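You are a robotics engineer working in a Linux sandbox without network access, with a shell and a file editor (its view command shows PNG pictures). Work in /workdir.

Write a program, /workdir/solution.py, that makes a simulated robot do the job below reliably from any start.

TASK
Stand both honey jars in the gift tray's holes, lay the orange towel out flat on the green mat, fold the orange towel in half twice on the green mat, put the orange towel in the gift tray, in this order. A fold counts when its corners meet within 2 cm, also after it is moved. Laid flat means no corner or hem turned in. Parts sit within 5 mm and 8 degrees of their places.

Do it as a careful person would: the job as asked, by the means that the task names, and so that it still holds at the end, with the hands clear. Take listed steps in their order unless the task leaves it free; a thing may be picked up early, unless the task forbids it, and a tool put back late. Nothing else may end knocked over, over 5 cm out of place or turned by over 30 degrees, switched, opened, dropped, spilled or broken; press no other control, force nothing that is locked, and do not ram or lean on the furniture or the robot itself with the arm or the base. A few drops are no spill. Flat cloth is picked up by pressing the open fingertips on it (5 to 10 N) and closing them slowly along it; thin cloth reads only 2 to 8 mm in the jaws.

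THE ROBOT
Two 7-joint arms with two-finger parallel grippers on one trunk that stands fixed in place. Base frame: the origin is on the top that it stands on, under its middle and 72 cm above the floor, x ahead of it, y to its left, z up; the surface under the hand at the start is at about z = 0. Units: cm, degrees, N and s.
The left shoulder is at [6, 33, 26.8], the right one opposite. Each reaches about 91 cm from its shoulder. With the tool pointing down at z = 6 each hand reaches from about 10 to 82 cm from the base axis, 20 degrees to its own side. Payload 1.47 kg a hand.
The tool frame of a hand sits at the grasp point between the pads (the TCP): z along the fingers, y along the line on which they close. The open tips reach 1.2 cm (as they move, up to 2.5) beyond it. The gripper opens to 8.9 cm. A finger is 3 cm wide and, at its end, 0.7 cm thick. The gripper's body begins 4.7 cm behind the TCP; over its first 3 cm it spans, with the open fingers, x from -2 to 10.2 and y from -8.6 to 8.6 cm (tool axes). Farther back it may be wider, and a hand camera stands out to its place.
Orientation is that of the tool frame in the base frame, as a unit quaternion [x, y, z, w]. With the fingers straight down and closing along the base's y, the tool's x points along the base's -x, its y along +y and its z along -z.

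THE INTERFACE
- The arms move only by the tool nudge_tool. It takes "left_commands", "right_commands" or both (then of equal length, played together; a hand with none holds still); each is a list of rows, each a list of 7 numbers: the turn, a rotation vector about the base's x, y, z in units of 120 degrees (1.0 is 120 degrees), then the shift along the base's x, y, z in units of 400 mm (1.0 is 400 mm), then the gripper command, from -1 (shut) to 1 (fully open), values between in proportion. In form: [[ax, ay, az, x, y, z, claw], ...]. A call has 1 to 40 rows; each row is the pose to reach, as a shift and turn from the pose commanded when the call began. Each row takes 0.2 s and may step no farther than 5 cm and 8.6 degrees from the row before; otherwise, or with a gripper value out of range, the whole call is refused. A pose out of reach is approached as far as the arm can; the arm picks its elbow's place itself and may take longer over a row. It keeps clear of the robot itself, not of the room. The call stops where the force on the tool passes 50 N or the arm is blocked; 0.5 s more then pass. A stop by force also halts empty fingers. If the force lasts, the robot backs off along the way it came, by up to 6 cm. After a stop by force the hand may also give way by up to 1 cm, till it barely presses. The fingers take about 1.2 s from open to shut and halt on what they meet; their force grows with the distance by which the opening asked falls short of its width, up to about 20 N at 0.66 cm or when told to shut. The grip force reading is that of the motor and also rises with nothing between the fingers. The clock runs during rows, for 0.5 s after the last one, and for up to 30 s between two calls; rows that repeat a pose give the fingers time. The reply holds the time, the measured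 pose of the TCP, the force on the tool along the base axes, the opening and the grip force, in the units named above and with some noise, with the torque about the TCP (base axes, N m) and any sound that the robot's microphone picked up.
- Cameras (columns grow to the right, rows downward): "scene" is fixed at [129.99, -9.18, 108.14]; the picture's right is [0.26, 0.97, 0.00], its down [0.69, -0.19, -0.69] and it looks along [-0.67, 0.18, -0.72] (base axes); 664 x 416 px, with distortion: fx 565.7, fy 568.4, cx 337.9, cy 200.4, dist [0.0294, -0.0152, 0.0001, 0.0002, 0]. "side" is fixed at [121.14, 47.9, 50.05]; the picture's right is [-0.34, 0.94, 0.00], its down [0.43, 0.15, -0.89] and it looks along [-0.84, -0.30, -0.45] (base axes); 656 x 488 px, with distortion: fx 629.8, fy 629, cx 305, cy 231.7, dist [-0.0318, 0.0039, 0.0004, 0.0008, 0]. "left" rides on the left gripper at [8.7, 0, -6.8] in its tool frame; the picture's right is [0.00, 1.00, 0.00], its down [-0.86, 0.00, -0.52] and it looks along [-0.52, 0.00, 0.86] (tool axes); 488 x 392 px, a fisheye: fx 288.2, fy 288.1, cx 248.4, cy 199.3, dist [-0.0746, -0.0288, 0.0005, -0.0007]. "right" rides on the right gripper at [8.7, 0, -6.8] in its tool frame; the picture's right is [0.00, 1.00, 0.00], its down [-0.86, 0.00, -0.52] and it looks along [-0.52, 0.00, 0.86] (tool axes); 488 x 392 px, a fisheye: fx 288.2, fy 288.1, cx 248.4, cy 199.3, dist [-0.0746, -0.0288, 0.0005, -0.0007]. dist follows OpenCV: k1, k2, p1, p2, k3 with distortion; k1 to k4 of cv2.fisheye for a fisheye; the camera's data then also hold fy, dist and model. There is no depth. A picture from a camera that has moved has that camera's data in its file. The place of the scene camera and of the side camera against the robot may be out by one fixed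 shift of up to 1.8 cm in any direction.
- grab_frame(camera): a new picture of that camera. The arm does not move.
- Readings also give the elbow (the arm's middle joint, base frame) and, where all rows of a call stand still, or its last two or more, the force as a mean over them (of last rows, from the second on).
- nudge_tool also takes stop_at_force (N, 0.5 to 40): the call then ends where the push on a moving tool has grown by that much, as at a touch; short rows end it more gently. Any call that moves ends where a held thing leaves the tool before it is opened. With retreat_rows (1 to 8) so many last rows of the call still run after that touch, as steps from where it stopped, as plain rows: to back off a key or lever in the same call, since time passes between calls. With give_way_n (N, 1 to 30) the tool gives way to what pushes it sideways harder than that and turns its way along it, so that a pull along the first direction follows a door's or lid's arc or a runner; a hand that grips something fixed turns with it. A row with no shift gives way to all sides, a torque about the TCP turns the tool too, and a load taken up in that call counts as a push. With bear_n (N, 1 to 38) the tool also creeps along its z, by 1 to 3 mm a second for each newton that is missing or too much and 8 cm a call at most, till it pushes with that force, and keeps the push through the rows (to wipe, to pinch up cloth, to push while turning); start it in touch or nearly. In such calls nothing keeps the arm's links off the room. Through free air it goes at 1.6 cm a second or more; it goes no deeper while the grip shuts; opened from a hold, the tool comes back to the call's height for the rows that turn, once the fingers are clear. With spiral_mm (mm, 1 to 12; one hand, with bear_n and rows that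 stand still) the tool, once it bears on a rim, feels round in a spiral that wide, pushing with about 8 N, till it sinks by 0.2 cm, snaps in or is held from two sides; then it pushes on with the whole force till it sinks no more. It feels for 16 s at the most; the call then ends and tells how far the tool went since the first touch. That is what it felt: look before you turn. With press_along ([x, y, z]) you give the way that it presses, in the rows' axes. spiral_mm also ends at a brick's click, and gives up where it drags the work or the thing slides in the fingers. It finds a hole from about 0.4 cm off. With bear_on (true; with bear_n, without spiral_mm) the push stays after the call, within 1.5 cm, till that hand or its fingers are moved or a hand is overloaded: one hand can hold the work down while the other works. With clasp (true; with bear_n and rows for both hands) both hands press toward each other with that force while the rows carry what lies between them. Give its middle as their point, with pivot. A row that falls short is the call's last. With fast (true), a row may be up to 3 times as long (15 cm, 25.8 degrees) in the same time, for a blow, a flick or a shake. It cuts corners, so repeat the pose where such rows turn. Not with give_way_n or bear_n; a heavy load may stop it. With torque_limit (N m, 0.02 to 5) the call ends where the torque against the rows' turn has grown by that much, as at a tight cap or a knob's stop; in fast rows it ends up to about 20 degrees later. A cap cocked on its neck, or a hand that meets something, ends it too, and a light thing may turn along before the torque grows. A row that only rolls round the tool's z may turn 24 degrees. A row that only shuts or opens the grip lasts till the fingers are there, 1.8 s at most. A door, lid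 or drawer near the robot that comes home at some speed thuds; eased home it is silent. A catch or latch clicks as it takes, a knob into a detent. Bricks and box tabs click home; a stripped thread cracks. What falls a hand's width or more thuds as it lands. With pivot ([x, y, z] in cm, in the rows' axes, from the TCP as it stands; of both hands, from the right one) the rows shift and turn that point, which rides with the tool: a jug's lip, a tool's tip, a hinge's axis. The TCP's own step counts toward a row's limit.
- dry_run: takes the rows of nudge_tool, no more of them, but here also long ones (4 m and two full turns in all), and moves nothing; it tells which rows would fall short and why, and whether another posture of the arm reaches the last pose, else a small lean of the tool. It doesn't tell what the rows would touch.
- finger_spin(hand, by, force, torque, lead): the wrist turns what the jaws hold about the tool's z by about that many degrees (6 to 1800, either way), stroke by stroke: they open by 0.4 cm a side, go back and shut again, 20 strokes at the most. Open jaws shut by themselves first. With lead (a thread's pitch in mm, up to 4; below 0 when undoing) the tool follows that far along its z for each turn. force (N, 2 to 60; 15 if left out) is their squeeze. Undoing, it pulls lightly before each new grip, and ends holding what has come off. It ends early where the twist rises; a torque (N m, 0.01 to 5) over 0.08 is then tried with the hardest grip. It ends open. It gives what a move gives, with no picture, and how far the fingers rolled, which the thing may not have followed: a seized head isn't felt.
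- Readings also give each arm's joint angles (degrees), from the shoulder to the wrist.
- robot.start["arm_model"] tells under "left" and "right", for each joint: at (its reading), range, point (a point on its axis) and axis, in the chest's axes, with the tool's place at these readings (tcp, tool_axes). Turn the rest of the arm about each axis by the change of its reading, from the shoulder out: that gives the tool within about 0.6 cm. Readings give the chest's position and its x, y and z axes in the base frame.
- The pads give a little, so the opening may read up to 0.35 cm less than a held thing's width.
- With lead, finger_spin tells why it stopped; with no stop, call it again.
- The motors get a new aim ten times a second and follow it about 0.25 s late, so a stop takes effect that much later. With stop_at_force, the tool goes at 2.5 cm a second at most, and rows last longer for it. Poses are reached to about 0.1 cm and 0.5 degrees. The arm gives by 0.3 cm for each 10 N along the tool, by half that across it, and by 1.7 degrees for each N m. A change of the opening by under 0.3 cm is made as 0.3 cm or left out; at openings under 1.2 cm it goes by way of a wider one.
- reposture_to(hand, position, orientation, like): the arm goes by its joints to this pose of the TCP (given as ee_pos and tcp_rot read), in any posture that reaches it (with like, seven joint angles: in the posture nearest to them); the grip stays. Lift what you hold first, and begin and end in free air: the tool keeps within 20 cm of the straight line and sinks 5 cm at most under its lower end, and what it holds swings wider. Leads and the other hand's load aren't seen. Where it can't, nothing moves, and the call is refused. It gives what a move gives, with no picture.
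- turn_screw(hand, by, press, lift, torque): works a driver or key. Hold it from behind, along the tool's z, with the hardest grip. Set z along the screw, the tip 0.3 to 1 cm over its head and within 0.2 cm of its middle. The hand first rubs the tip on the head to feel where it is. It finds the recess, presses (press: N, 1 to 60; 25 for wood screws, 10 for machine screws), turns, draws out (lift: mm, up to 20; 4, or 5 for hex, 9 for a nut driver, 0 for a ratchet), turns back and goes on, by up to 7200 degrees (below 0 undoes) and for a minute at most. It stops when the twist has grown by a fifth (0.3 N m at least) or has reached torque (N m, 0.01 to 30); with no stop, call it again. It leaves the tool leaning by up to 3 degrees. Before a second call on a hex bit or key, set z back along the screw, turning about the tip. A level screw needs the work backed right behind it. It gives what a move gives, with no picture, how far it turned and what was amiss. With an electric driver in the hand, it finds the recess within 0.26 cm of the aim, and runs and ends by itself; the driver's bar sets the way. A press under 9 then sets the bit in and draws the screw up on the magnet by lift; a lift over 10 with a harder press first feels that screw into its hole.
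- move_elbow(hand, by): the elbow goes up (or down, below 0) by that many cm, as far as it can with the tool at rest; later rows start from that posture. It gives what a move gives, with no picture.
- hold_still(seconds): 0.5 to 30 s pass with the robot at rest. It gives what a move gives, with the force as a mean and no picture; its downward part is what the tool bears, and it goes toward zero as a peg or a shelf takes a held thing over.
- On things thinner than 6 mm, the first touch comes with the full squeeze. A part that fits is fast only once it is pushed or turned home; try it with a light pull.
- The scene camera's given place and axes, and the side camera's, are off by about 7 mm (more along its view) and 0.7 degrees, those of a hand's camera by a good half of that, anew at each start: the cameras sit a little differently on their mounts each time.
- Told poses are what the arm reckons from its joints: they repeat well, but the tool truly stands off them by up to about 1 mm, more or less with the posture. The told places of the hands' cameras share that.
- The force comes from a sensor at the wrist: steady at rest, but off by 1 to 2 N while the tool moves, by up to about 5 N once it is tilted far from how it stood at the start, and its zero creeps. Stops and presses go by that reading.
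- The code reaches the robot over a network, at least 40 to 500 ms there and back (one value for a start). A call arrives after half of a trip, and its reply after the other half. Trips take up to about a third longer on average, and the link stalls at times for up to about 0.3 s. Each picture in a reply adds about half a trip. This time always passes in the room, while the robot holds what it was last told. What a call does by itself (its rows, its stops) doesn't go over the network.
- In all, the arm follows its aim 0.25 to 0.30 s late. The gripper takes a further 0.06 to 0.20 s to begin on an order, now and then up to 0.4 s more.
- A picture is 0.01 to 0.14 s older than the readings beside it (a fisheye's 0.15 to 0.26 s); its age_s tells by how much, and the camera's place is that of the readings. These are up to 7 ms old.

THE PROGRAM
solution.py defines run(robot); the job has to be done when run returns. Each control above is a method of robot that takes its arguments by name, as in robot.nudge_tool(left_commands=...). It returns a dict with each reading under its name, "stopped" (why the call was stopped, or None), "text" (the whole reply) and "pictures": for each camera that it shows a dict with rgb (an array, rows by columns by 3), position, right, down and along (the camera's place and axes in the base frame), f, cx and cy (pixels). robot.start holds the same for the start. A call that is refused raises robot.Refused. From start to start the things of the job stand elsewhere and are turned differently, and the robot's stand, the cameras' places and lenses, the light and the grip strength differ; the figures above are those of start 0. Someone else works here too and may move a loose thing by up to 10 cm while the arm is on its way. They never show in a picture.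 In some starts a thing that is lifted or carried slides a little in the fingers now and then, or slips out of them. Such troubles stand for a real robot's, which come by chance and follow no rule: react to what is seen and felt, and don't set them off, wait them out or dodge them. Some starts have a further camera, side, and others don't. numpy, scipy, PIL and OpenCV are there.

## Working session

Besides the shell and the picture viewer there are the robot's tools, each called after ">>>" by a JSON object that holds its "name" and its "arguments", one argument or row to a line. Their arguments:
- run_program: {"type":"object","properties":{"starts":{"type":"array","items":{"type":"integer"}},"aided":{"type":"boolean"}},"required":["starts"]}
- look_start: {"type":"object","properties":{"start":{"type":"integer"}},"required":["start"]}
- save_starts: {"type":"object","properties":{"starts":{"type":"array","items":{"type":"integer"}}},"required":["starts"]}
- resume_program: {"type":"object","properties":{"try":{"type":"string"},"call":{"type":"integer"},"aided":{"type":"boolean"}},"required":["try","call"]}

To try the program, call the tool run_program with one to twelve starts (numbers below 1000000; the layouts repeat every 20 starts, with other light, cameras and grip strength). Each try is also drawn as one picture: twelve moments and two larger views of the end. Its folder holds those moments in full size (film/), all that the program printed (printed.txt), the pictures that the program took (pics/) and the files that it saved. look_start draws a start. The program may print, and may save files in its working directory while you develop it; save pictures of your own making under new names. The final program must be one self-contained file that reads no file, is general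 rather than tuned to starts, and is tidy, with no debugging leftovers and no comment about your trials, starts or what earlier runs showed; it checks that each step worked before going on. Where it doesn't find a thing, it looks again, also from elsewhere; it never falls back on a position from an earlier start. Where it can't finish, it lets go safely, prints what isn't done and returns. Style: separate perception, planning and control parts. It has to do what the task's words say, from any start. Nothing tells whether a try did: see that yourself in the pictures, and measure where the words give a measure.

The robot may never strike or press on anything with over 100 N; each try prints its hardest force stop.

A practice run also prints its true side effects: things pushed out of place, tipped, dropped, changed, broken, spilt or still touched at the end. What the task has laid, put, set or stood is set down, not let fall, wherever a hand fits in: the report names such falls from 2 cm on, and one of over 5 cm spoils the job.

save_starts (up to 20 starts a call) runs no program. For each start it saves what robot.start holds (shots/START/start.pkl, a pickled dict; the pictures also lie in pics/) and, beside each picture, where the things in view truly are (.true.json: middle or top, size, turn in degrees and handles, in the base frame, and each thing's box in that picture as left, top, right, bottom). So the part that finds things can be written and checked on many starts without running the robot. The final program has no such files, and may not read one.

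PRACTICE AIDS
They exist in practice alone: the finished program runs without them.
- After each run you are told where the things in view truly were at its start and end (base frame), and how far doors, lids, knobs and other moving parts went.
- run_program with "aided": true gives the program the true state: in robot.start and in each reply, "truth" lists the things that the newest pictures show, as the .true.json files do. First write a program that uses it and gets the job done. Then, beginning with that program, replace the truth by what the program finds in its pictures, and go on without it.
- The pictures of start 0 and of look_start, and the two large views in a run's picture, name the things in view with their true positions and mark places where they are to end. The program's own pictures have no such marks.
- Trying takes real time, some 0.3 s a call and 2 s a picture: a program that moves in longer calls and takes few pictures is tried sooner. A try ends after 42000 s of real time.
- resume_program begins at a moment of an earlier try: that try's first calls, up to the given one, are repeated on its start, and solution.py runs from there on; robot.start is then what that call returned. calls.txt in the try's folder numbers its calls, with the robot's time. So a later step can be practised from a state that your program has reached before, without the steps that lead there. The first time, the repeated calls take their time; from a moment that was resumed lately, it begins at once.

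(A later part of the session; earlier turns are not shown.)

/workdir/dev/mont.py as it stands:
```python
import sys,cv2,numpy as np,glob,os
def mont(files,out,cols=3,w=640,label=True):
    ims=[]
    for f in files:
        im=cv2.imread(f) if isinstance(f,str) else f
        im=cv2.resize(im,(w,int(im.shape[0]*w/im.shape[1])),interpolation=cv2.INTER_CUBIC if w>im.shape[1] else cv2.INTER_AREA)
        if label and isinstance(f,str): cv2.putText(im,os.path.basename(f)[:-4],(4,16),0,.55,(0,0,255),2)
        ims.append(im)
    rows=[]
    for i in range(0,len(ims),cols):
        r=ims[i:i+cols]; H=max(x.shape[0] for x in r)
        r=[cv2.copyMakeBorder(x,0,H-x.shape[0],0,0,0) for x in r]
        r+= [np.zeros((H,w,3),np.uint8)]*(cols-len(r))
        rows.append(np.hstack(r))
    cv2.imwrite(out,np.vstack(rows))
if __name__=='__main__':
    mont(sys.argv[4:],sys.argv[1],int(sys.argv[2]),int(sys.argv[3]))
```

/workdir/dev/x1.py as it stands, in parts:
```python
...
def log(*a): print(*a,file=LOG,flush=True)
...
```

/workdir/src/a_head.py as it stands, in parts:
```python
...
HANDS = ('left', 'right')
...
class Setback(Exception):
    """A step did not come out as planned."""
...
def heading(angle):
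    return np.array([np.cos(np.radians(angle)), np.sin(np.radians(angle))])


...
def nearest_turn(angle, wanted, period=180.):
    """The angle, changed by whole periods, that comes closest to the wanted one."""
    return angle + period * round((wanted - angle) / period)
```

View /workdir/dev/m.png

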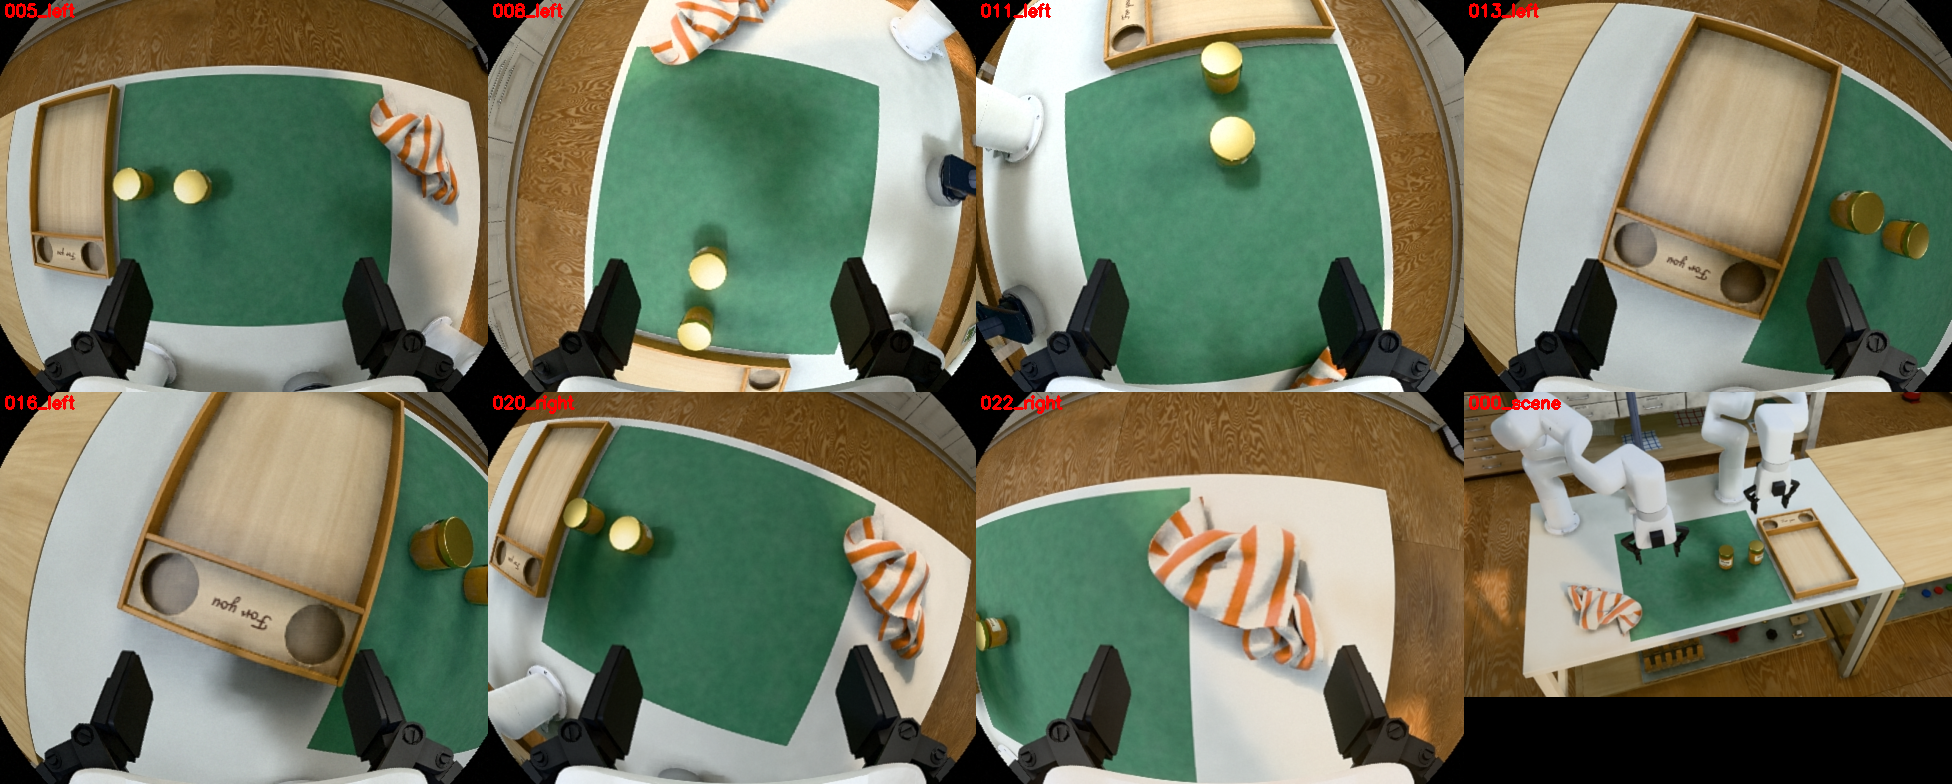

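```bash
cd /workdir && for f in e2 e4 e5 e6 e7; do echo "== $f"; cat dev/$f.py; done
```

```text
== e2
def run(robot):
    b=Bot(robot)
    T=b.things(); jars=[t for t in T if 'jar' in t['name']]; tray=[t for t in T if 'tray' in t['name'] and 'centre' in t][0]['centre']
    jars.sort(key=lambda j:-j['centre'][1])
    for j,dy in zip(jars,(7,-7)):
        x,y,_=j['centre']
        b.move({'left':([x,y,14],tool(0),7)})
        b.move({'left':([x,y,6.3],tool(0),7)})
        b.move({'left':(None,None,0)},n=5); b.st('grip')
        b.move({'left':([x,y,14],tool(0),0)})
        hx,hy=tray[0]-13.9,tray[1]+dy
        b.move({'left':([hx,hy,14],tool(0),0)})
        b.move({'left':([hx,hy,10],tool(0),0)}); b.shot('left')
        r=b.move({'left':([hx,hy,6],tool(0),0)},stop_at_force=4,step=.5); b.st('down')
        if b.pos('left')[2]>7.5:
            r=b.move({'left':(None,None,0)},n=3,bear_n=8,spiral_mm=6); print(r['text'][-300:]); b.st('spiral')
        b.move({'left':(None,None,7)},n=5)
        b.move({'left':([hx,hy,16],tool(0),7)})
    b.move({'left':([35,45,30],tool(0),7)})
    c=b.corners()
    print([t for t in b.things() if 'jar' in t['name']])
    b.pinch({'right':(c[2][:2]+[-1.2,0.3],tool(0))},w=3.5)
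    b.move({'right':([55,-15,20],None,0)})
    b.move({'right':([45,5,60],None,0)})
    robot.hold_still(seconds=1.5)
    b.corners('hang'); b.shot('side')
== e4
def run(robot):
    b=Bot(robot)
    c=b.corners()
    b.pinch({'left':(c[0][:2]+[0.3,-2.0],tool(-90+20)),'right':(c[3][:2]+[-1.5,1.0],tool(-30))},w=3.5)
    b.shot('left'); b.shot('right')
    b.move({'left':([40,20,38],tool(0),0),'right':([40,-10,38],tool(0),0)},step=3); b.st()
    b.corners('up'); 
    b.move({'left':([40,30,38],tool(0),0),'right':([40,-18,38],tool(0),0)},step=.5,stop_at_force=2.5); b.st()
    b.corners('stretched'); b.shot('side')
    d=b.pos('left')[1]-b.pos('right')[1]-0.5
    def both(x,z,step=3): b.move({'left':([x,10+d/2,z],None,0),'right':([x,10-d/2,z],None,0)},step=step); b.st()
    both(60,34); b.corners('pre')
    both(25,3.5,2.5)
    b.corners('laid2'); b.shot('side')
    b.move({'left':(None,None,4),'right':(None,None,4)},n=4)
    b.move({h:(b.pos(h)+[0,0,10],None,4) for h in ('left','right')})
    b.move({'left':([42,10,36],tool(0,-31),8.9),'right':([35,-30,25],None,4)}); b.shot('left')
    b.corners('laid3')
== e5
def run(robot):
    b=Bot(robot)
    c=b.corners()[:,:2]
    u=unit(c[1]-c[2]); v=np.array([-u[1],u[0]]); y=yaw_of(u)
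    b.pinch2({'left':(c[1]-u*2.0+v*0.0,tool(y)),'right':(c[2]+u*2.0+v*0.0,tool(y))},w=2.5)
    b.shot('left'); b.shot('right')
    d=np.linalg.norm(b.pos('left')-b.pos('right'))
    def both(x,z,step=3): b.move({'left':([x,10+d/2,z],tool(0),0),'right':([x,10-d/2,z],tool(0),0)},step=step); b.st()
    both(35,36); b.shot('left'); b.shot('right')
    b.corners('up'); b.shot('side')
    both(24,34)
    both(56,3.2,2.5)
    b.corners('laid2')
    b.move({'left':(None,None,3),'right':(None,None,3)},n=4)
    b.move({h:(b.pos(h)+[0,0,10],None,3) for h in ('left','right')})
    b.look('laid3')
== e6
def run(robot):
    b=Bot(robot)
    c=b.corners()[:,:2]
    # w, u, v, angle of closing from hem (inward positive), F, rows
    V=[((4,2.8,.5,0,6),(4,2.8,1.5,0,6)),
       ((3,2.3,1.5,0,6),(3,2.3,.5,0,6)),
       ((4,1.0,1.0,0,6),(3,1.0,1.0,0,6)),
       ((4,1.5,2.5,90,6),(3,1.5,2.0,90,6)),
       ((4,1.5,1.0,90,6),(3,1.5,0.8,90,6)),
       ((4,2,2,45,6),(4,2,2,-45,6)),
       ((3,1.5,1.5,-45,9),(3,1.5,1.5,45,9)),
       ((2.5,2,1.5,0,9),(2.5,2,0.3,0,9))]
    for vl,vr in V:
        g={}; W={}
        for h,k,o,p in (('left',1,2,vl),('right',2,1,vr)):
            u=unit(c[o]-c[k]); v=np.array([-u[1],u[0]]); v=v*np.sign(-v[0])
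            a=np.radians(p[3]); d=u*np.cos(a)+v*np.sin(a)
            y=yaw_of(d)
            if p[3]==90: y=(y%180-180) if h=='left' else y%180
            g[h]=(c[k]+u*p[1]+v*p[2],tool(y)); W[h]=p[0]
        F=vl[4]
        b.move({h:([*x[0],6],x[1],W[h]) for h,x in g.items()},n=2)
        b.move({h:([*x[0],2.9],x[1],W[h]) for h,x in g.items()},step=2)
        b.move({h:(None,None,W[h]) for h in g},n=1,bear_n=F)
        b.move({h:(None,None,0) for h in g},n=8,bear_n=F); print('=====',vl,vr); b.st('pinched')
        P={h:b.pos(h) for h in g}
        b.move({h:(P[h]+[-1,0,5],None,0) for h in g},step=1.5); b.st('lifted')
        b.shot('left'); b.shot('right'); b.corners('up')
        b.move({h:(P[h]+[0,0,.6],None,0) for h in g},step=1.5)
        b.move({h:(None,None,4) for h in g},n=3)
        b.move({h:(P[h]+[0,0,5],None,4) for h in g})
        c=b.corners('after')[:,:2]
== e7
def run(robot):
    b=Bot(robot)
    c=b.corners()[:,:2]
    u=unit(c[1]-c[2]); v=np.array([-u[1],u[0]]); y=yaw_of(u)
    pinch3(b,{'left':(c[1]-u*1.6+v*0.5,tool(y),-u*.8),'right':(c[2]+u*1.6+v*0.5,tool(y),u*.8)})
    d=np.linalg.norm(b.pos('left')-b.pos('right'))
    def both(x,z,step=3): b.move({'left':([x,10+d/2,z],tool(0),0),'right':([x,10-d/2,z],tool(0),0)},step=step); b.st()
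    both(26,35); 
    b.corners('up','side')
    both(57,3.2,2.5)
    release(b,('left','right'))
    c=b.look('laid3')[:,:2]
    # fold far edge to the near edge
    u=unit(c[1]-c[2]); v=np.array([-u[1],u[0]]); y=yaw_of(u)
    pinch3(b,{'left':(c[1]-u*1.6+v*0.5,tool(y),-u*.8),'right':(c[2]+u*1.6+v*0.5,tool(y),u*.8)})
    P={h:b.pos(h) for h in ('left','right')}
    L=np.linalg.norm(c[1]-c[0])-1.0
    paths={h:[] for h in P}
    for t in np.linspace(0,1,21)[1:]:
        s=L*(1-np.cos(np.pi*t))/2; z=np.sin(np.pi*t)*L/2*.75+1.0*t
        for h in P: paths[h].append((P[h]+np.r_[v*s,z],tool(y,60*t),0))
    for h in P:
        # keep the tip, not the TCP, on the path
        paths[h]=[(p-[0,0,2.3]-r.apply([0,0,2.3]),r,w) for p,r,w in paths[h]]
    b.play(paths); b.st('folded'); b.corners('f','side'); b.shot('left'); b.shot('right')
    release(b,('left','right'))
    b.look('fold1'); b.shot('side')
```

```bash
cd /workdir && for f in e13 e16; do echo "== $f"; cat dev/$f.py; done; for r in 007 008; do echo == $r; cut -c1-220 runs/${r}_start0/printed.txt | tail -22; done
```

```text
== e13
def run(robot):
    b=Bot(robot)
    b.move({'left':([35,42,25],tool(0),4)})
    V=[dict(roll=0,F=10),dict(roll=3),dict(roll=6),dict(roll=3,share=1),dict(roll=6,share=1),dict(roll=10,share=1),
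       dict(roll=3,w=5,depth=3.8,share=1),dict(roll=6,w=5,depth=3.8),dict(roll=3,w=4.5,depth=2.3,share=1)]
    for i,v in enumerate(V):
        c=b.truth()[:,:2]
        a,e=(c[0]+c[3])/2,(c[1]+c[2])/2; t=(.5,.27,.73)[i%3]
        u=unit(e-a); print(v)
        scoop(b,'right',a+(e-a)*t,[-u[1],u[0]],**v)
        P=b.pos('right')
        b.move({'right':(P+[0,1,5],None,0)},step=2); print('   lifted',b.last['right_grip_width'],b.last['right_grip_force']); b.shot('right')
        b.move({'right':(P+[0,-1.5,.6],None,0)},step=2)
        b.move({'right':(None,None,4)}); b.move({'right':(b.pos('right')+[0,0,5],None,4)})
== e16
def cs(b): return np.array([t for t in b.things() if 'towel' in t['name']][0]['own_corners'])
def run(robot):
    b=Bot(robot); h='right'
    b.move({'left':([35,42,25],tool(0),4)})
    for x,y,F,W in ((42,1.0,3,7),(35,1.0,10,7),(48,3,6,7)):
        c0=cs(b); R=tool(-90); y=y+c0[:,1].mean()
        print('==',x,y,F,W)
        b.move({h:([x,y,7],R,W)}); b.move({h:([x,y,tipz(W)+.5],R,W)},step=2)
        b.move({h:(None,R,W)},n=2,bear_n=F)
        for w in (6,5,4,3,2,0):
            b.move({h:([x,y,b.pos(h)[2]],R,w)},bear_n=F); d=cs(b)-c0
            L=b.last; print(' w',L['right_grip_width'],'z',L['right_ee_pos'][2],'F',L['right_wrist_force'],'near low/top',d[0,0].round(1),d[3,0].round(1),'far',d[1,0].round(1),d[2,0].round(1),'t',L['time'])
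        b.move({h:([x,y,b.pos(h)[2]],R,4)}); b.move({h:([x,y,7],R,4)})
== 007
===== (4, 1.5, 1.0, 90, 6) (3, 1.5, 0.8, 90, 6)
pinched t 243.5 | l [54.14, 26.9, 6.84] F[0.4, 0.0, 0.2] w0.0 g16.3 | r [48.14, -11.58, 3.96] F[0.1, 0.1, 0.0] w0.0 g16.1
lifted t 245.2 | l [53.15, 26.81, 11.9] F[0.3, 0.0, 0.0] w0.0 g16.2 | r [47.09, -11.55, 8.93] F[-0.1, 0.4, 0.0] w0.0 g16.1
up corners [[25.7, 32.9, 0.1], [56.1, 28.1, 0.1], [49.2, -13.3, 0.1], [27.5, -9.4, 0.3]] open 0.88 top 2.7 d [30.8, 42.0, 22.0, 42.3]
after corners [[25.7, 32.9, 0.1], [56.1, 28.1, 0.1], [49.2, -13.3, 0.1], [27.5, -9.4, 0.3]] open 0.88 top 2.7 d [30.8, 42.0, 22.0, 42.3]
===== (4, 2, 2, 45, 6) (4, 2, 2, -45, 6)
pinched t 261.1 | l [53.98, 27.36, 8.37] F[0.3, -0.1, 0.1] w1.52 g0.1 | r [48.0, -11.43, 5.31] F[-0.1, 0.3, 0.2] w1.52 g0.0
lifted t 262.8 | l [52.95, 27.23, 13.49] F[0.5, -0.1, 0.1] w0.0 g14.5 | r [47.02, -11.43, 10.25] F[0.3, 0.1, 0.3] w0.0 g16.1
up corners [[25.7, 32.9, 0.1], [56.1, 28.1, 0.1], [49.2, -13.3, 0.1], [27.5, -9.4, 0.3]] open 0.88 top 2.7 d [30.8, 42.0, 22.0, 42.3]
after corners [[25.7, 32.9, 0.1], [56.1, 28.1, 0.1], [49.2, -13.3, 0.1], [27.5, -9.4, 0.3]] open 0.88 top 2.7 d [30.8, 42.0, 22.0, 42.3]
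STOP stopped in row 6 (right hand): the held thing left the tool; the commanded pose is now the measured one
===== (3, 1.5, 1.5, -45, 9) (3, 1.5, 1.5, 45, 9)
pinched t 279.7 | l [54.47, 26.82, 2.67] F[-0.1, -0.1, 1.7] w0.84 g0.4 | r [48.19, -11.43, 2.68] F[-0.3, -0.5, 2.4] w0.84 g0.6
lifted t 281.4 | l [53.47, 26.76, 7.64] F[0.4, -0.2, -0.1] w0.0 g3.2 | r [47.23, -11.42, 7.64] F[0.1, 0.3, 0.2] w0.0 g15.8
up corners [[26.5, 32.9, 0.2], [57.0, 28.1, 0.3], [49.5, -13.6, 0.1], [28.1, -9.7, 0.3]] open 0.87 top 2.7 d [30.9, 42.4, 21.8, 42.6]
after corners [[26.5, 32.9, 0.2], [57.0, 28.1, 0.3], [49.5, -13.6, 0.1], [28.1, -9.7, 0.3]] open 0.87 top 2.7 d [30.9, 42.4, 21.8, 42.6]
===== (2.5, 2, 1.5, 0, 9) (2.5, 2, 0.3, 0, 9)
pinched t 301.9 | l [55.24, 26.41, 2.59] F[0.1, 0.0, 9.0] w0.0 g2.1 | r [49.73, -11.57, 2.58] F[0.2, -0.8, 7.7] w0.0 g16.7
STOP stopped in row 4 (right hand): the held thing left the tool; the commanded pose is now the measured one
lifted t 303.4 | l [54.33, 26.44, 5.83] F[0.3, -0.8, -0.1] w0.0 g0.6 | r [48.78, -11.58, 5.92] F[0.1, -0.1, 0.2] w0.0 g16.2
up corners [[26.5, 32.9, 0.1], [57.0, 28.2, 0.2], [50.0, -13.8, 0.1], [28.4, -9.7, 0.3]] open 0.88 top 2.7 d [30.9, 42.6, 22.0, 42.6]
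after corners [[26.5, 32.9, 0.1], [57.0, 28.2, 0.2], [50.0, -13.8, 0.1], [28.4, -9.7, 0.3]] open 0.88 top 2.7 d [30.9, 42.6, 22.0, 42.6]
== 008
 corners [[24.0, 30.5, 0.1], [55.5, 29.4, 0.2], [48.8, -13.7, 0.5], [26.7, -9.2, 0.3]] open 0.87 top 2.0 d [31.5, 43.6, 22.6, 39.8]
pinched 2.5 t 155.6 | l [54.74, 26.82, 2.62] F[-0.4, -2.6, 5.4] w0.29 g7.5 | r [48.81, -10.99, 2.61] F[-1.3, 1.6, 7.2] w0.29 g8.2
 t 159.5 | l [25.88, 29.24, 34.67] F[-0.2, -3.9, -0.4] w0.29 g7.6 | r [25.9, -9.21, 34.54] F[0.0, 4.5, -0.1] w0.29 g8.5
up corners [[21.7, 32.2, 5.4], [26.4, 29.3, 32.1], [26.3, -9.2, 32.1], [20.0, -10.7, 5.9]] open 0.17 top 33.5 d [27.3, 38.5, 27.0, 42.9]
 t 164.5 | l [57.04, 29.14, 3.3] F[0.3, -2.5, 0.1] w0.29 g7.6 | r [56.96, -9.03, 3.27] F[0.2, 2.9, 0.4] w0.29 g8.8
laid3 corners [[27.7, 32.2, 0.3], [58.4, 30.6, 0.1], [57.6, -10.0, 0.1], [27.0, -10.6, 0.9]] open 0.96 top 1.7 d [30.7, 40.6, 30.6, 42.8]
pinched 2.5 t 179.5 | l [58.09, 28.3, 2.6] F[-0.1, 1.8, 6.2] w0.29 g6.8 | r [57.32, -7.69, 2.59] F[-0.4, -1.4, 5.4] w0.29 g5.4
folded t 183.2 | l [35.8, 28.73, 12.67] F[0.4, 0.2, -0.2] w0.29 g6.9 | r [34.02, -7.17, 12.29] F[0.0, 0.1, -0.3] w0.29 g4.8
f corners [[27.3, 32.2, 0.3], [37.6, 28.7, 11.0], [36.0, -7.2, 10.7], [27.1, -10.6, 0.9]] open 0.45 top 12.0 d [15.3, 35.9, 13.7, 42.8]
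fold1 corners [[27.3, 32.2, 0.3], [39.0, 32.4, 0.5], [39.8, -9.3, 0.5], [27.1, -10.6, 0.9]] open 0.46 top 1.9 d [11.7, 41.7, 12.8, 42.8]
```

```bash
cd /workdir && cat runs/028_start0/pics/005_left.json; echo; for s in 0 1 2 7 8 9 11 12 14 16 17 19; do ls runs/028_start$s/pics/*left.png | sed -n 2p; done > /tmp/l; python3 dev/mont.py dev/m.png 4 440 $(cat /tmp/l); ls runs/028_start0
```

```text
{"position": [40.12, 12.05, 47.8], "right": [-0.0001, -1.0, 0.0013], "down": [-1.0, 0.0001, 0.005], "along": [-0.005, -0.0013, -1.0], "f": 288.2, "cx": 248.4, "cy": 199.3, "fy": 288.1, "dist": [-0.0746, -0.0288, 0.0005, -0.0007], "model": "fisheye", "age_s": 0.182}
calls.txt
film
film.png
log.txt
pics
printed.txt
solution.py
```

View /workdir/dev/m.png

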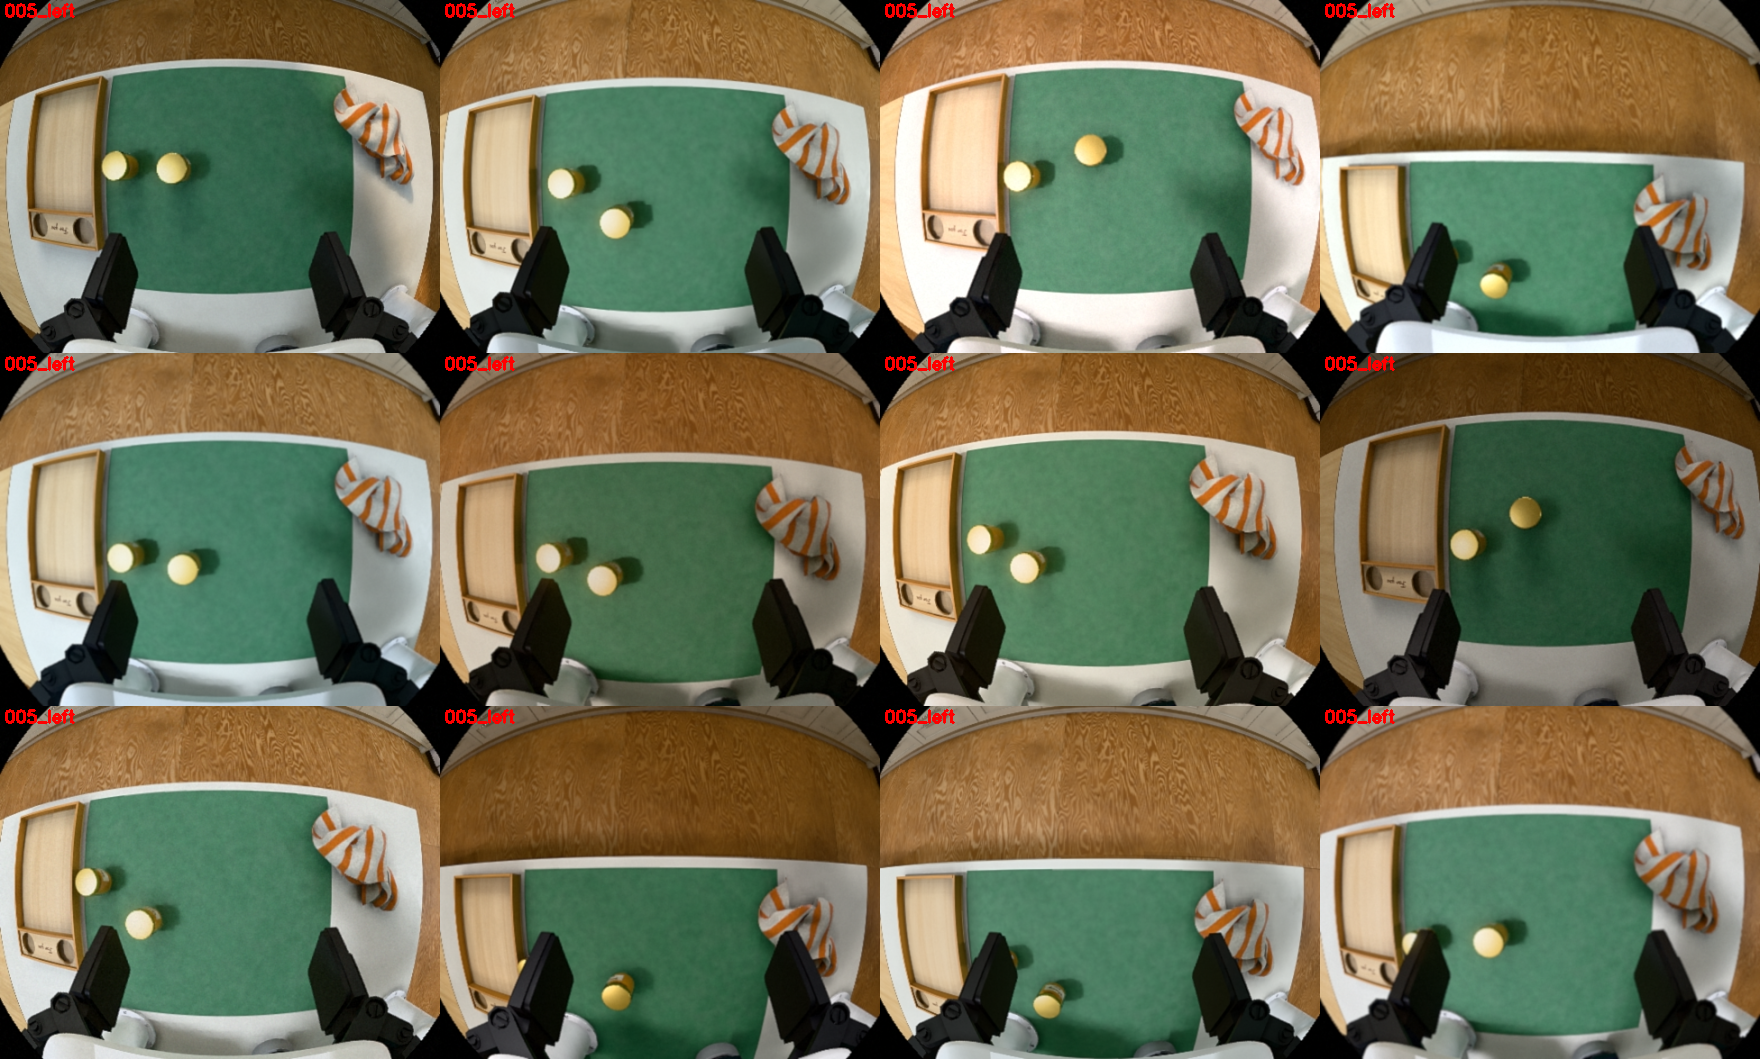

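```bash
cd /workdir && cat > src/b_perception.py <<'EOF'


# --------------------------------------------------------------- perception

@dataclass
class Rectangle:
    middle: np.ndarray
    turn: float
    size: np.ndarray

    def axes(self):
        return np.array([heading(self.turn), heading(self.turn + 90)])

    def local(self, xy):
        return (xy - self.middle) @ self.axes().T

    def place(self, x, y):
        return self.middle + np.array([x, y]) @ self.axes()

    def outside(self, xy):
        """How far points lie beyond the nearest side; below zero inside."""
        return (np.abs(self.local(xy)) - self.size / 2).max(-1)

    def corners(self):
        return np.array([self.place(*(self.size / 2 * s)) for s in ((-1, -1), (1, -1), (1, 1), (-1, 1))])

    @staticmethod
    def around(points):
        middle, size, turn = cv2.minAreaRect(np.float32(points))
        upright = nearest_turn(turn, 0., 90.)
        return Rectangle(np.array(middle), upright, np.array(size[::-1] if round((upright - turn) / 90) % 2 else size))


class View:
    """A picture of a hand's fisheye camera, taken with open fingers; mount corrects the camera's told place."""

    def __init__(self, picture, mount=np.zeros(6)):
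        self.picture = picture
        told = np.array([picture['right'], picture['down'], picture['along']], float)
        self.origin = np.array(picture['position'], float) + mount[:3] @ told
        self.axes = Rotation.from_rotvec(mount[3:], degrees=True).as_matrix() @ told
        self.focus = np.array([picture['f'], picture['fy']])
        self.centre = np.array([picture['cx'], picture['cy']])

    def bend(self, angle):
        return angle * np.polyval([*self.picture['dist'][3::-1], 1.], angle ** 2)

    def pixels(self, points):
        d = (points - self.origin) @ self.axes.T
        off = np.linalg.norm(d[..., :2], axis=-1, keepdims=True) + 1e-9
        return self.centre + self.focus * d[..., :2] / off * self.bend(np.minimum(np.arctan2(off, d[..., 2:]), 1.2))

    def on_level(self, pixels, z=0.):
        d = (pixels - self.centre) / self.focus
        off = np.linalg.norm(d, axis=-1, keepdims=True) + 1e-9
        angles = np.linspace(0, 1.2, 240)
        rays = np.concatenate([d / off * np.tan(np.interp(off, self.bend(angles), angles)), np.ones_like(off)], -1)
        rays = rays @ self.axes
        return self.origin[:2] + rays[..., :2] * (z - self.origin[2]) / np.minimum(rays[..., 2:], -1e-3)

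    def shows(self, pixels):
        """Whether the pixels lie in the picture and clear of the hand's own fingers and body."""
        across, down = np.moveaxis(pixels - self.centre, -1, 0)
        framed = ((pixels > 2) & (pixels < np.array(self.picture['rgb'].shape[1::-1]) - 3)).all(-1)
        return framed & (np.hypot(across, down) < 245) & (down < 142) & ((down < 36) | (np.abs(across) < 72))


class Plan:
    """A view redrawn as seen from straight above, true to scale for what lies at the height z."""

    def __init__(self, view, middle, reach, z=0., cell=.15):
        steps = np.arange(-reach, reach, cell)
        self.cell, self.z, self.first = cell, z, np.asarray(middle) - reach
        self.xy = np.stack(np.meshgrid(steps, steps), -1) + middle
        pixels = view.pixels(np.dstack([self.xy, np.full(self.xy.shape[:2], z)]))
        self.seen = view.shows(pixels)
        self.rgb = cv2.remap(np.float32(view.picture['rgb']), np.float32(pixels), None, cv2.INTER_LINEAR)

    def disc(self, width):
        return cv2.getStructuringElement(cv2.MORPH_ELLIPSE, (int(width / self.cell) | 1,) * 2)

    def morph(self, mask, how, width):
        return cv2.morphologyEx(np.uint8(mask), how, self.disc(width)) > 0

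    def blur(self, image, width):
        return cv2.GaussianBlur(np.float32(image), (0, 0), width / self.cell)

    def outline(self, mask):
        return self.first + self.cell * largest_outline(mask)


def largest_outline(mask):
    outlines = cv2.findContours(np.uint8(mask), cv2.RETR_EXTERNAL, cv2.CHAIN_APPROX_NONE)[0]
    return max(outlines, key=cv2.contourArea)[:, 0].astype(float) if outlines else np.zeros((0, 2))


def is_green(rgb):
    red, green, blue = np.moveaxis(np.float32(rgb), -1, 0)
    return (green > 1.24 * red + 3) & (green > 1.02 * blue + 2)


def warmth(rgb):
    """Near 0 for white and grey, about 0.25 for pale wood, over 0.5 for orange and gold."""
    return (rgb[..., 0] - rgb[..., 2]) / (rgb[..., 0] + rgb[..., 2] + 10.)


def mat_edge(view):
    """Pixels on the outline of the green area."""
    rgb = cv2.resize(cv2.GaussianBlur(view.picture['rgb'], (0, 0), .8), None, fx=2, fy=2)
    pixels = (largest_outline(is_green(rgb))[::8] - .5) / 2
    return pixels[view.shows(pixels)]


def rough_mat(view):
    edge = view.on_level(mat_edge(view))
    if len(edge) < 40:
        raise Setback('the mat is not in view')
    return Rectangle.around(edge)


def fit_mat(pictures, mat):
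    """Fits the mat's sides and the cameras' mounts to one another; pictures is a list of (hand, picture)."""
    edges = [mat_edge(View(picture)) for _, picture in pictures]

    def unpack(p):
        return Rectangle(p[:2], p[2], p[3:5]), dict(zip(HANDS, p[5:].reshape(2, 6)))

    def misfit(p):
        sides, mounts = unpack(p)
        return [sides.outside(View(picture, mounts[hand]).on_level(edge))
                for (hand, picture), edge in zip(pictures, edges)]

    p = np.r_[mat.middle, mat.turn, mat.size, np.zeros(12)]
    for slack in (3., 1., .4, .25):
        near = np.abs(np.concatenate(misfit(p))) < slack
        p = least_squares(lambda q: np.r_[np.concatenate(misfit(q))[near], .3 * q[5:]], p,
                          loss='soft_l1', f_scale=slack / 4, max_nfev=12).x
    return unpack(p)


def circles(plan, radius, least):
    """Round edges of that radius as (score, middle), best first; a whole sharp circle scores 1."""
    shades = np.log(plan.blur(plan.rgb, plan.cell) + 8)
    slope = cv2.Sobel(shades, cv2.CV_32F, 1, 0) + 1j * cv2.Sobel(shades, cv2.CV_32F, 0, 1)
    edges = (slope ** 2).sum(-1)
    edges = edges / (np.abs(edges) + .05) * plan.seen
    steps = np.arange(-int(radius / plan.cell) - 4, int(radius / plan.cell) + 5) * plan.cell
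    spoke = steps[None] + 1j * steps[:, None]
    ring = np.exp(-.5 * ((np.abs(spoke) - radius) / plan.cell) ** 2)
    ring = ring / ring.sum() * np.exp(2j * np.angle(spoke))
    score = sum(cv2.filter2D(np.float32(part(edges)), -1, np.float32(part(ring))) for part in (np.real, np.imag))
    found = []
    for row, column in np.argwhere((score > least) & (score >= cv2.dilate(score, plan.disc(radius)))):
        top = np.s_[max(row - 3, 0):row + 4, max(column - 3, 0):column + 4]
        weight = np.maximum(score[top] - .85 * score[row, column], 0)
        found.append((float(score[row, column]), np.tensordot(weight, plan.xy[top], 2) / weight.sum()))
    return sorted(found, key=lambda circle: -circle[0])
EOF
cat > dev/lib.py <<'EOF'
import glob,json,sys,os,time
for f in ('a_head','b_perception','c_planning','d_control'):
    if os.path.exists(f'/workdir/src/{f}.py'): exec(open(f'/workdir/src/{f}.py').read())
sys.path.insert(0,'/workdir/dev')
from mont import mont
def load(path):
    d=json.load(open(path[:-4]+'.json')); d['rgb']=cv2.imread(path)[:,:,::-1].copy(); return d
def truth(s):
    T=[]
    for f in glob.glob(f'/workdir/shots/{s%20}/pics/*.true.json'): T+=json.load(open(f))['things']
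    g=lambda n,k:[np.array(x) for x in {tuple(t[k][:2]) for t in T if n in t['name'] and k in t}]
    return dict(mat=g('mat','top')[0],jars=g('jar','centre'),tray=g('tray','centre')[0],heap=g('towel','centre')[0])
def show(plan): 
    im=np.uint8(np.clip(plan.rgb,0,255))[:,:,::-1].copy(); im[~plan.seen]//=3; return im
def px(plan,xy): return tuple(np.round((np.array(xy)-plan.first)/plan.cell).astype(int).tolist())
np.set_printoptions(precision=2,suppress=True,linewidth=200)
EOF
cat > dev/t1.py <<'EOF'
exec(open('/workdir/dev/lib.py').read())
for s in (0,1,2,7,8,9,11,12,14,16,17,19):
    L=[load(f) for f in sorted(glob.glob(f'/workdir/runs/028_start{s}/pics/*left.png'))[1:]]
    R=[load(f) for f in sorted(glob.glob(f'/workdir/runs/028_start{s}/pics/*right.png'))[1:]]
    T=truth(s); t0=time.process_time()
    m=rough_mat(View(L[1]))
    mat,mounts=fit_mat([('left',p) for p in L[:3]]+[('right',p) for p in R],m)
    print(s,'rough',m.middle-T['mat'],m.size,'fit',mat.middle-T['mat'],round(mat.turn,2),mat.size,mounts['left'],mounts['right'],round(time.process_time()-t0,2))
    for p in L[1:3]:
        pl=Plan(View(p,mounts['left']),mat.middle,30,7.6)
        c=circles(pl,2.6,.3)[:3]
        print('   jars',[(round(a,2),min([b-j for j in T['jars']],key=np.linalg.norm).round(2).tolist()) for a,b in c])
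    for p in L[3:5]:
        pl=Plan(View(p,mounts['left']),T['tray'],22,2.4)
        c=circles(pl,2.75,.25)[:3]
        print('   holes',[(round(a,2),(b-T['tray']).round(2).tolist()) for a,b in c])
EOF
python3 dev/t1.py
```

```text
0 rough [0.08 0.13] [45.39 50.23] fit [-0.   -0.02] -0.11 [45.73 50.78] [ 0.09 -0.14 -0.43 -0.14 -0.03 -0.44] [-0.1  -0.13 -0.25 -0.07  0.06  0.11] 0.4
   jars [(0.9, [0.05, -0.05]), (0.53, [-0.01, 0.01]), (0.51, [-0.01, -5.0])]
   jars [(0.92, [-0.04, -0.04]), (0.83, [-0.01, -0.2]), (0.76, [-11.25, 6.19])]
   holes [(0.9, [-14.21, -6.98]), (0.61, [-0.56, -20.14]), (0.53, [-14.07, 7.06])]
   holes [(0.79, [-14.24, 7.09]), (0.59, [-14.24, -6.96]), (0.54, [-2.6, -16.19])]
1 rough [1.05 0.  ] [45.69 50.72] fit [ 0.1  -0.03] 0.09 [45.36 50.41] [ 0.63  0.1   0.12 -0.01 -0.35  0.15] [ 0.07  0.38 -0.55 -0.06  0.14 -0.24] 0.37
   jars [(0.92, [-0.04, -0.06]), (0.79, [-0.27, -0.08]), (0.58, [-0.33, -5.07])]
   jars [(0.95, [0.21, -0.02]), (0.93, [0.09, -0.14]), (0.77, [-12.48, 8.11])]
   holes [(0.82, [-14.03, -7.06]), (0.49, [0.14, -18.97]), (0.47, [-13.92, 6.89])]
   holes [(0.71, [-14.12, 6.88]), (0.56, [-14.11, -7.0]), (0.48, [-1.06, -18.27])]
2 rough [-0.23  0.28] [44.9  49.77] fit [ 0.12 -0.02] -0.03 [45.6  50.69] [ 0.09 -0.12 -0.84 -0.37  0.35  0.04] [ 0.09 -0.17 -0.23 -0.07 -0.03  0.03] 0.38
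   jars [(0.93, [0.09, 0.16]), (0.56, [0.4, -5.09]), (0.5, [8.54, -28.81])]
   jars [(0.94, [0.07, 0.06]), (0.89, [0.06, -0.03]), (0.77, [-9.54, 5.49])]
   holes [(0.86, [-14.12, -7.13]), (0.53, [-2.3, -19.25]), (0.48, [21.83, -21.02])]
   holes [(0.7, [-14.13, 6.94]), (0.59, [-1.25, -20.05]), (0.53, [-3.55, -15.95])]
7 rough [ 0.22 -0.28] [44.97 49.63] fit [-0.01  0.04] -0.03 [45.44 50.45] [ 0.39  0.21 -0.83  0.16  0.38  0.5 ] [-0.27  0.21 -0.48  0.36 -0.65 -0.14] 0.41
   jars [(0.95, [-0.03, 0.01]), (0.56, [-0.09, 0.06]), (0.55, [-11.53, -22.98])]
   jars [(0.96, [0.01, -0.13]), (0.93, [0.04, -0.0]), (0.76, [-10.5, 9.9])]
   holes [(0.55, [-14.13, -7.1]), (0.43, [21.72, -7.7]), (0.43, [21.92, 16.35])]
   holes [(0.32, [-7.23, 2.64]), (0.32, [-7.21, -7.08]), (0.32, [14.38, -14.26])]
8 rough [ 0.36 -0.12] [45.11 50.07] fit [0.08 0.01] -0.01 [45.75 50.82] [ 0.29  0.03 -0.78  0.13  0.02 -0.52] [ 0.11 -0.69  0.52  0.06 -0.06 -0.07] 0.41
   jars [(0.96, [0.02, -0.0]), (0.71, [-0.0, 0.0]), (0.62, [0.38, -4.96])]
   jars [(0.95, [0.14, 0.03]), (0.93, [0.14, -0.03]), (0.76, [-8.94, 7.26])]
   holes [(0.85, [-14.12, -7.07]), (0.5, [-14.02, 6.99]), (0.47, [21.84, -21.09])]
   holes [(0.77, [-14.16, 6.99]), (0.57, [-3.96, -17.81]), (0.51, [-14.16, -7.01])]
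9 rough [-0.04 -0.6 ] [46.03 50.83] fit [-0.09 -0.06] 0.16 [45.34 50.22] [ 0.28  0.34  0.41  0.16  0.26 -0.01] [-0.12  0.32  0.1   0.13 -0.69  0.29] 0.33
   jars [(0.94, [-0.12, 0.07]), (0.94, [-0.1, -0.02]), (0.55, [-0.07, -4.75])]
   jars [(0.93, [-0.1, -0.03]), (0.92, [-0.08, -0.03]), (0.78, [-13.53, 9.88])]
   holes [(0.8, [-14.28, -7.02]), (0.54, [0.93, -20.51]), (0.5, [-14.18, 6.92])]
   holes [(0.73, [-14.31, 6.91]), (0.54, [0.37, -20.13]), (0.39, [-13.97, -7.04])]
11 rough [0.71 0.1 ] [45.83 50.88] fit [-0.01 -0.04] -0.09 [45.61 50.6 ] [ 0.8   0.04  0.07 -0.11  0.04 -0.11] [-0.18  0.46 -0.44 -0.48  0.09 -0.42] 0.4
   jars [(0.95, [-0.01, 0.14]), (0.89, [-0.16, 0.13]), (0.57, [-0.3, -4.85])]
   jars [(0.95, [0.13, 0.05]), (0.92, [0.08, 0.01]), (0.78, [-12.35, 9.34])]
   holes [(0.88, [-14.27, -7.13]), (0.47, [-0.36, -19.95]), (0.46, [-14.06, 6.99])]
   holes [(0.71, [-14.26, 6.86]), (0.6, [-14.25, -7.16]), (0.49, [-1.18, -19.63])]
12 rough [0.15 0.09] [45.24 50.24] fit [ 0.26 -0.07] -0.21 [45.72 50.76] [ 0.17 -0.46 -0.63  0.24  0.21 -0.21] [ 0.21 -0.09 -0.39  0.    0.22 -0.39] 0.34
   jars [(0.93, [0.24, 0.08]), (0.52, [0.17, 0.14]), (0.44, [0.41, -2.25])]
   jars [(0.94, [0.33, -0.01]), (0.89, [0.32, -0.1]), (0.74, [-6.48, 6.82])]
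   holes [(0.88, [-13.97, -7.05]), (0.56, [-13.85, 7.1]), (0.48, [21.9, -20.91])]
   holes [(0.75, [-14.02, 7.19]), (0.54, [-5.94, -17.24]), (0.52, [-13.99, -6.99])]
14 rough [ 0.23 -0.61] [45.75 50.64] fit [-0.17  0.24] 0.14 [45.4  50.37] [0.31 0.5  0.23 0.31 0.08 0.35] [-0.6   0.65  1.02 -0.35 -0.01  0.04] 0.37
   jars [(0.92, [-0.02, 0.18]), (0.5, [-23.8, -27.24]), (0.47, [15.51, -29.34])]
   jars [(0.95, [-0.07, 0.07]), (0.87, [-0.25, -0.21]), (0.78, [-13.65, 5.73])]
   holes [(0.86, [-14.36, -6.79]), (0.77, [1.88, -19.23]), (0.54, [-14.37, 7.2])]
   holes [(0.8, [-14.63, 7.09]), (0.63, [-14.53, -6.81]), (0.56, [-0.7, -15.58])]
16 rough [-0.55 -0.62] [46.8  51.69] fit [-0.04  0.13] 0.06 [45.7  50.71] [-0.19  0.27  0.79  0.32  0.14 -0.04] [-0.26  0.1   0.22  0.13 -0.07  0.41] 0.39
   jars [(0.51, [13.54, -24.54]), (0.5, [-0.08, 0.14]), (0.48, [1.31, -0.52])]
   jars [(0.91, [0.0, 0.16]), (0.78, [-10.73, 4.69]), (0.78, [0.0, -0.17])]
   holes [(0.46, [-14.3, -7.0]), (0.44, [21.79, 3.91]), (0.43, [21.71, 1.07])]
   holes [(0.43, [21.87, -21.96]), (0.4, [21.88, -6.84]), (0.39, [21.9, -4.93])]
17 rough [-0.   -0.08] [45.69 50.51] fit [-0.    0.16] -0.26 [45.67 50.61] [ 0.12  0.25 -0.2  -0.06  0.17  0.02] [ 0.35 -0.    0.52  0.4  -0.34  0.36] 0.38
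   jars [(0.94, [0.01, 0.16]), (0.53, [16.12, -26.51]), (0.48, [-9.11, -24.39])]
   jars [(0.96, [0.07, -0.03]), (0.92, [0.11, -0.0]), (0.78, [-11.57, 10.38])]
   holes [(0.48, [-14.31, -6.92]), (0.46, [21.91, 16.43]), (0.44, [21.89, 3.86])]
   holes [(0.33, [-7.28, -6.98]), (0.32, [0.11, -20.24]), (0.32, [-7.24, 2.69])]
19 rough [ 0.31 -0.23] [46.08 51.2 ] fit [ 0. -0.] 0.15 [45.46 50.45] [ 0.15  0.42  0.49 -0.15 -0.14  0.08] [-0.41  0.04 -0.58  0.12 -0.62  0.29] 0.41
   jars [(0.94, [0.06, -0.03]), (0.57, [0.94, -5.03]), (0.53, [0.02, 0.03])]
   jars [(0.96, [0.04, 0.03]), (0.95, [0.03, -0.13]), (0.75, [-6.82, 6.68])]
   holes [(0.88, [-14.18, -7.03]), (0.49, [-14.07, 7.0]), (0.45, [21.86, -13.39])]
   holes [(0.73, [-14.22, 6.96]), (0.55, [-5.97, -17.33]), (0.45, [-4.2, -20.86])]
```

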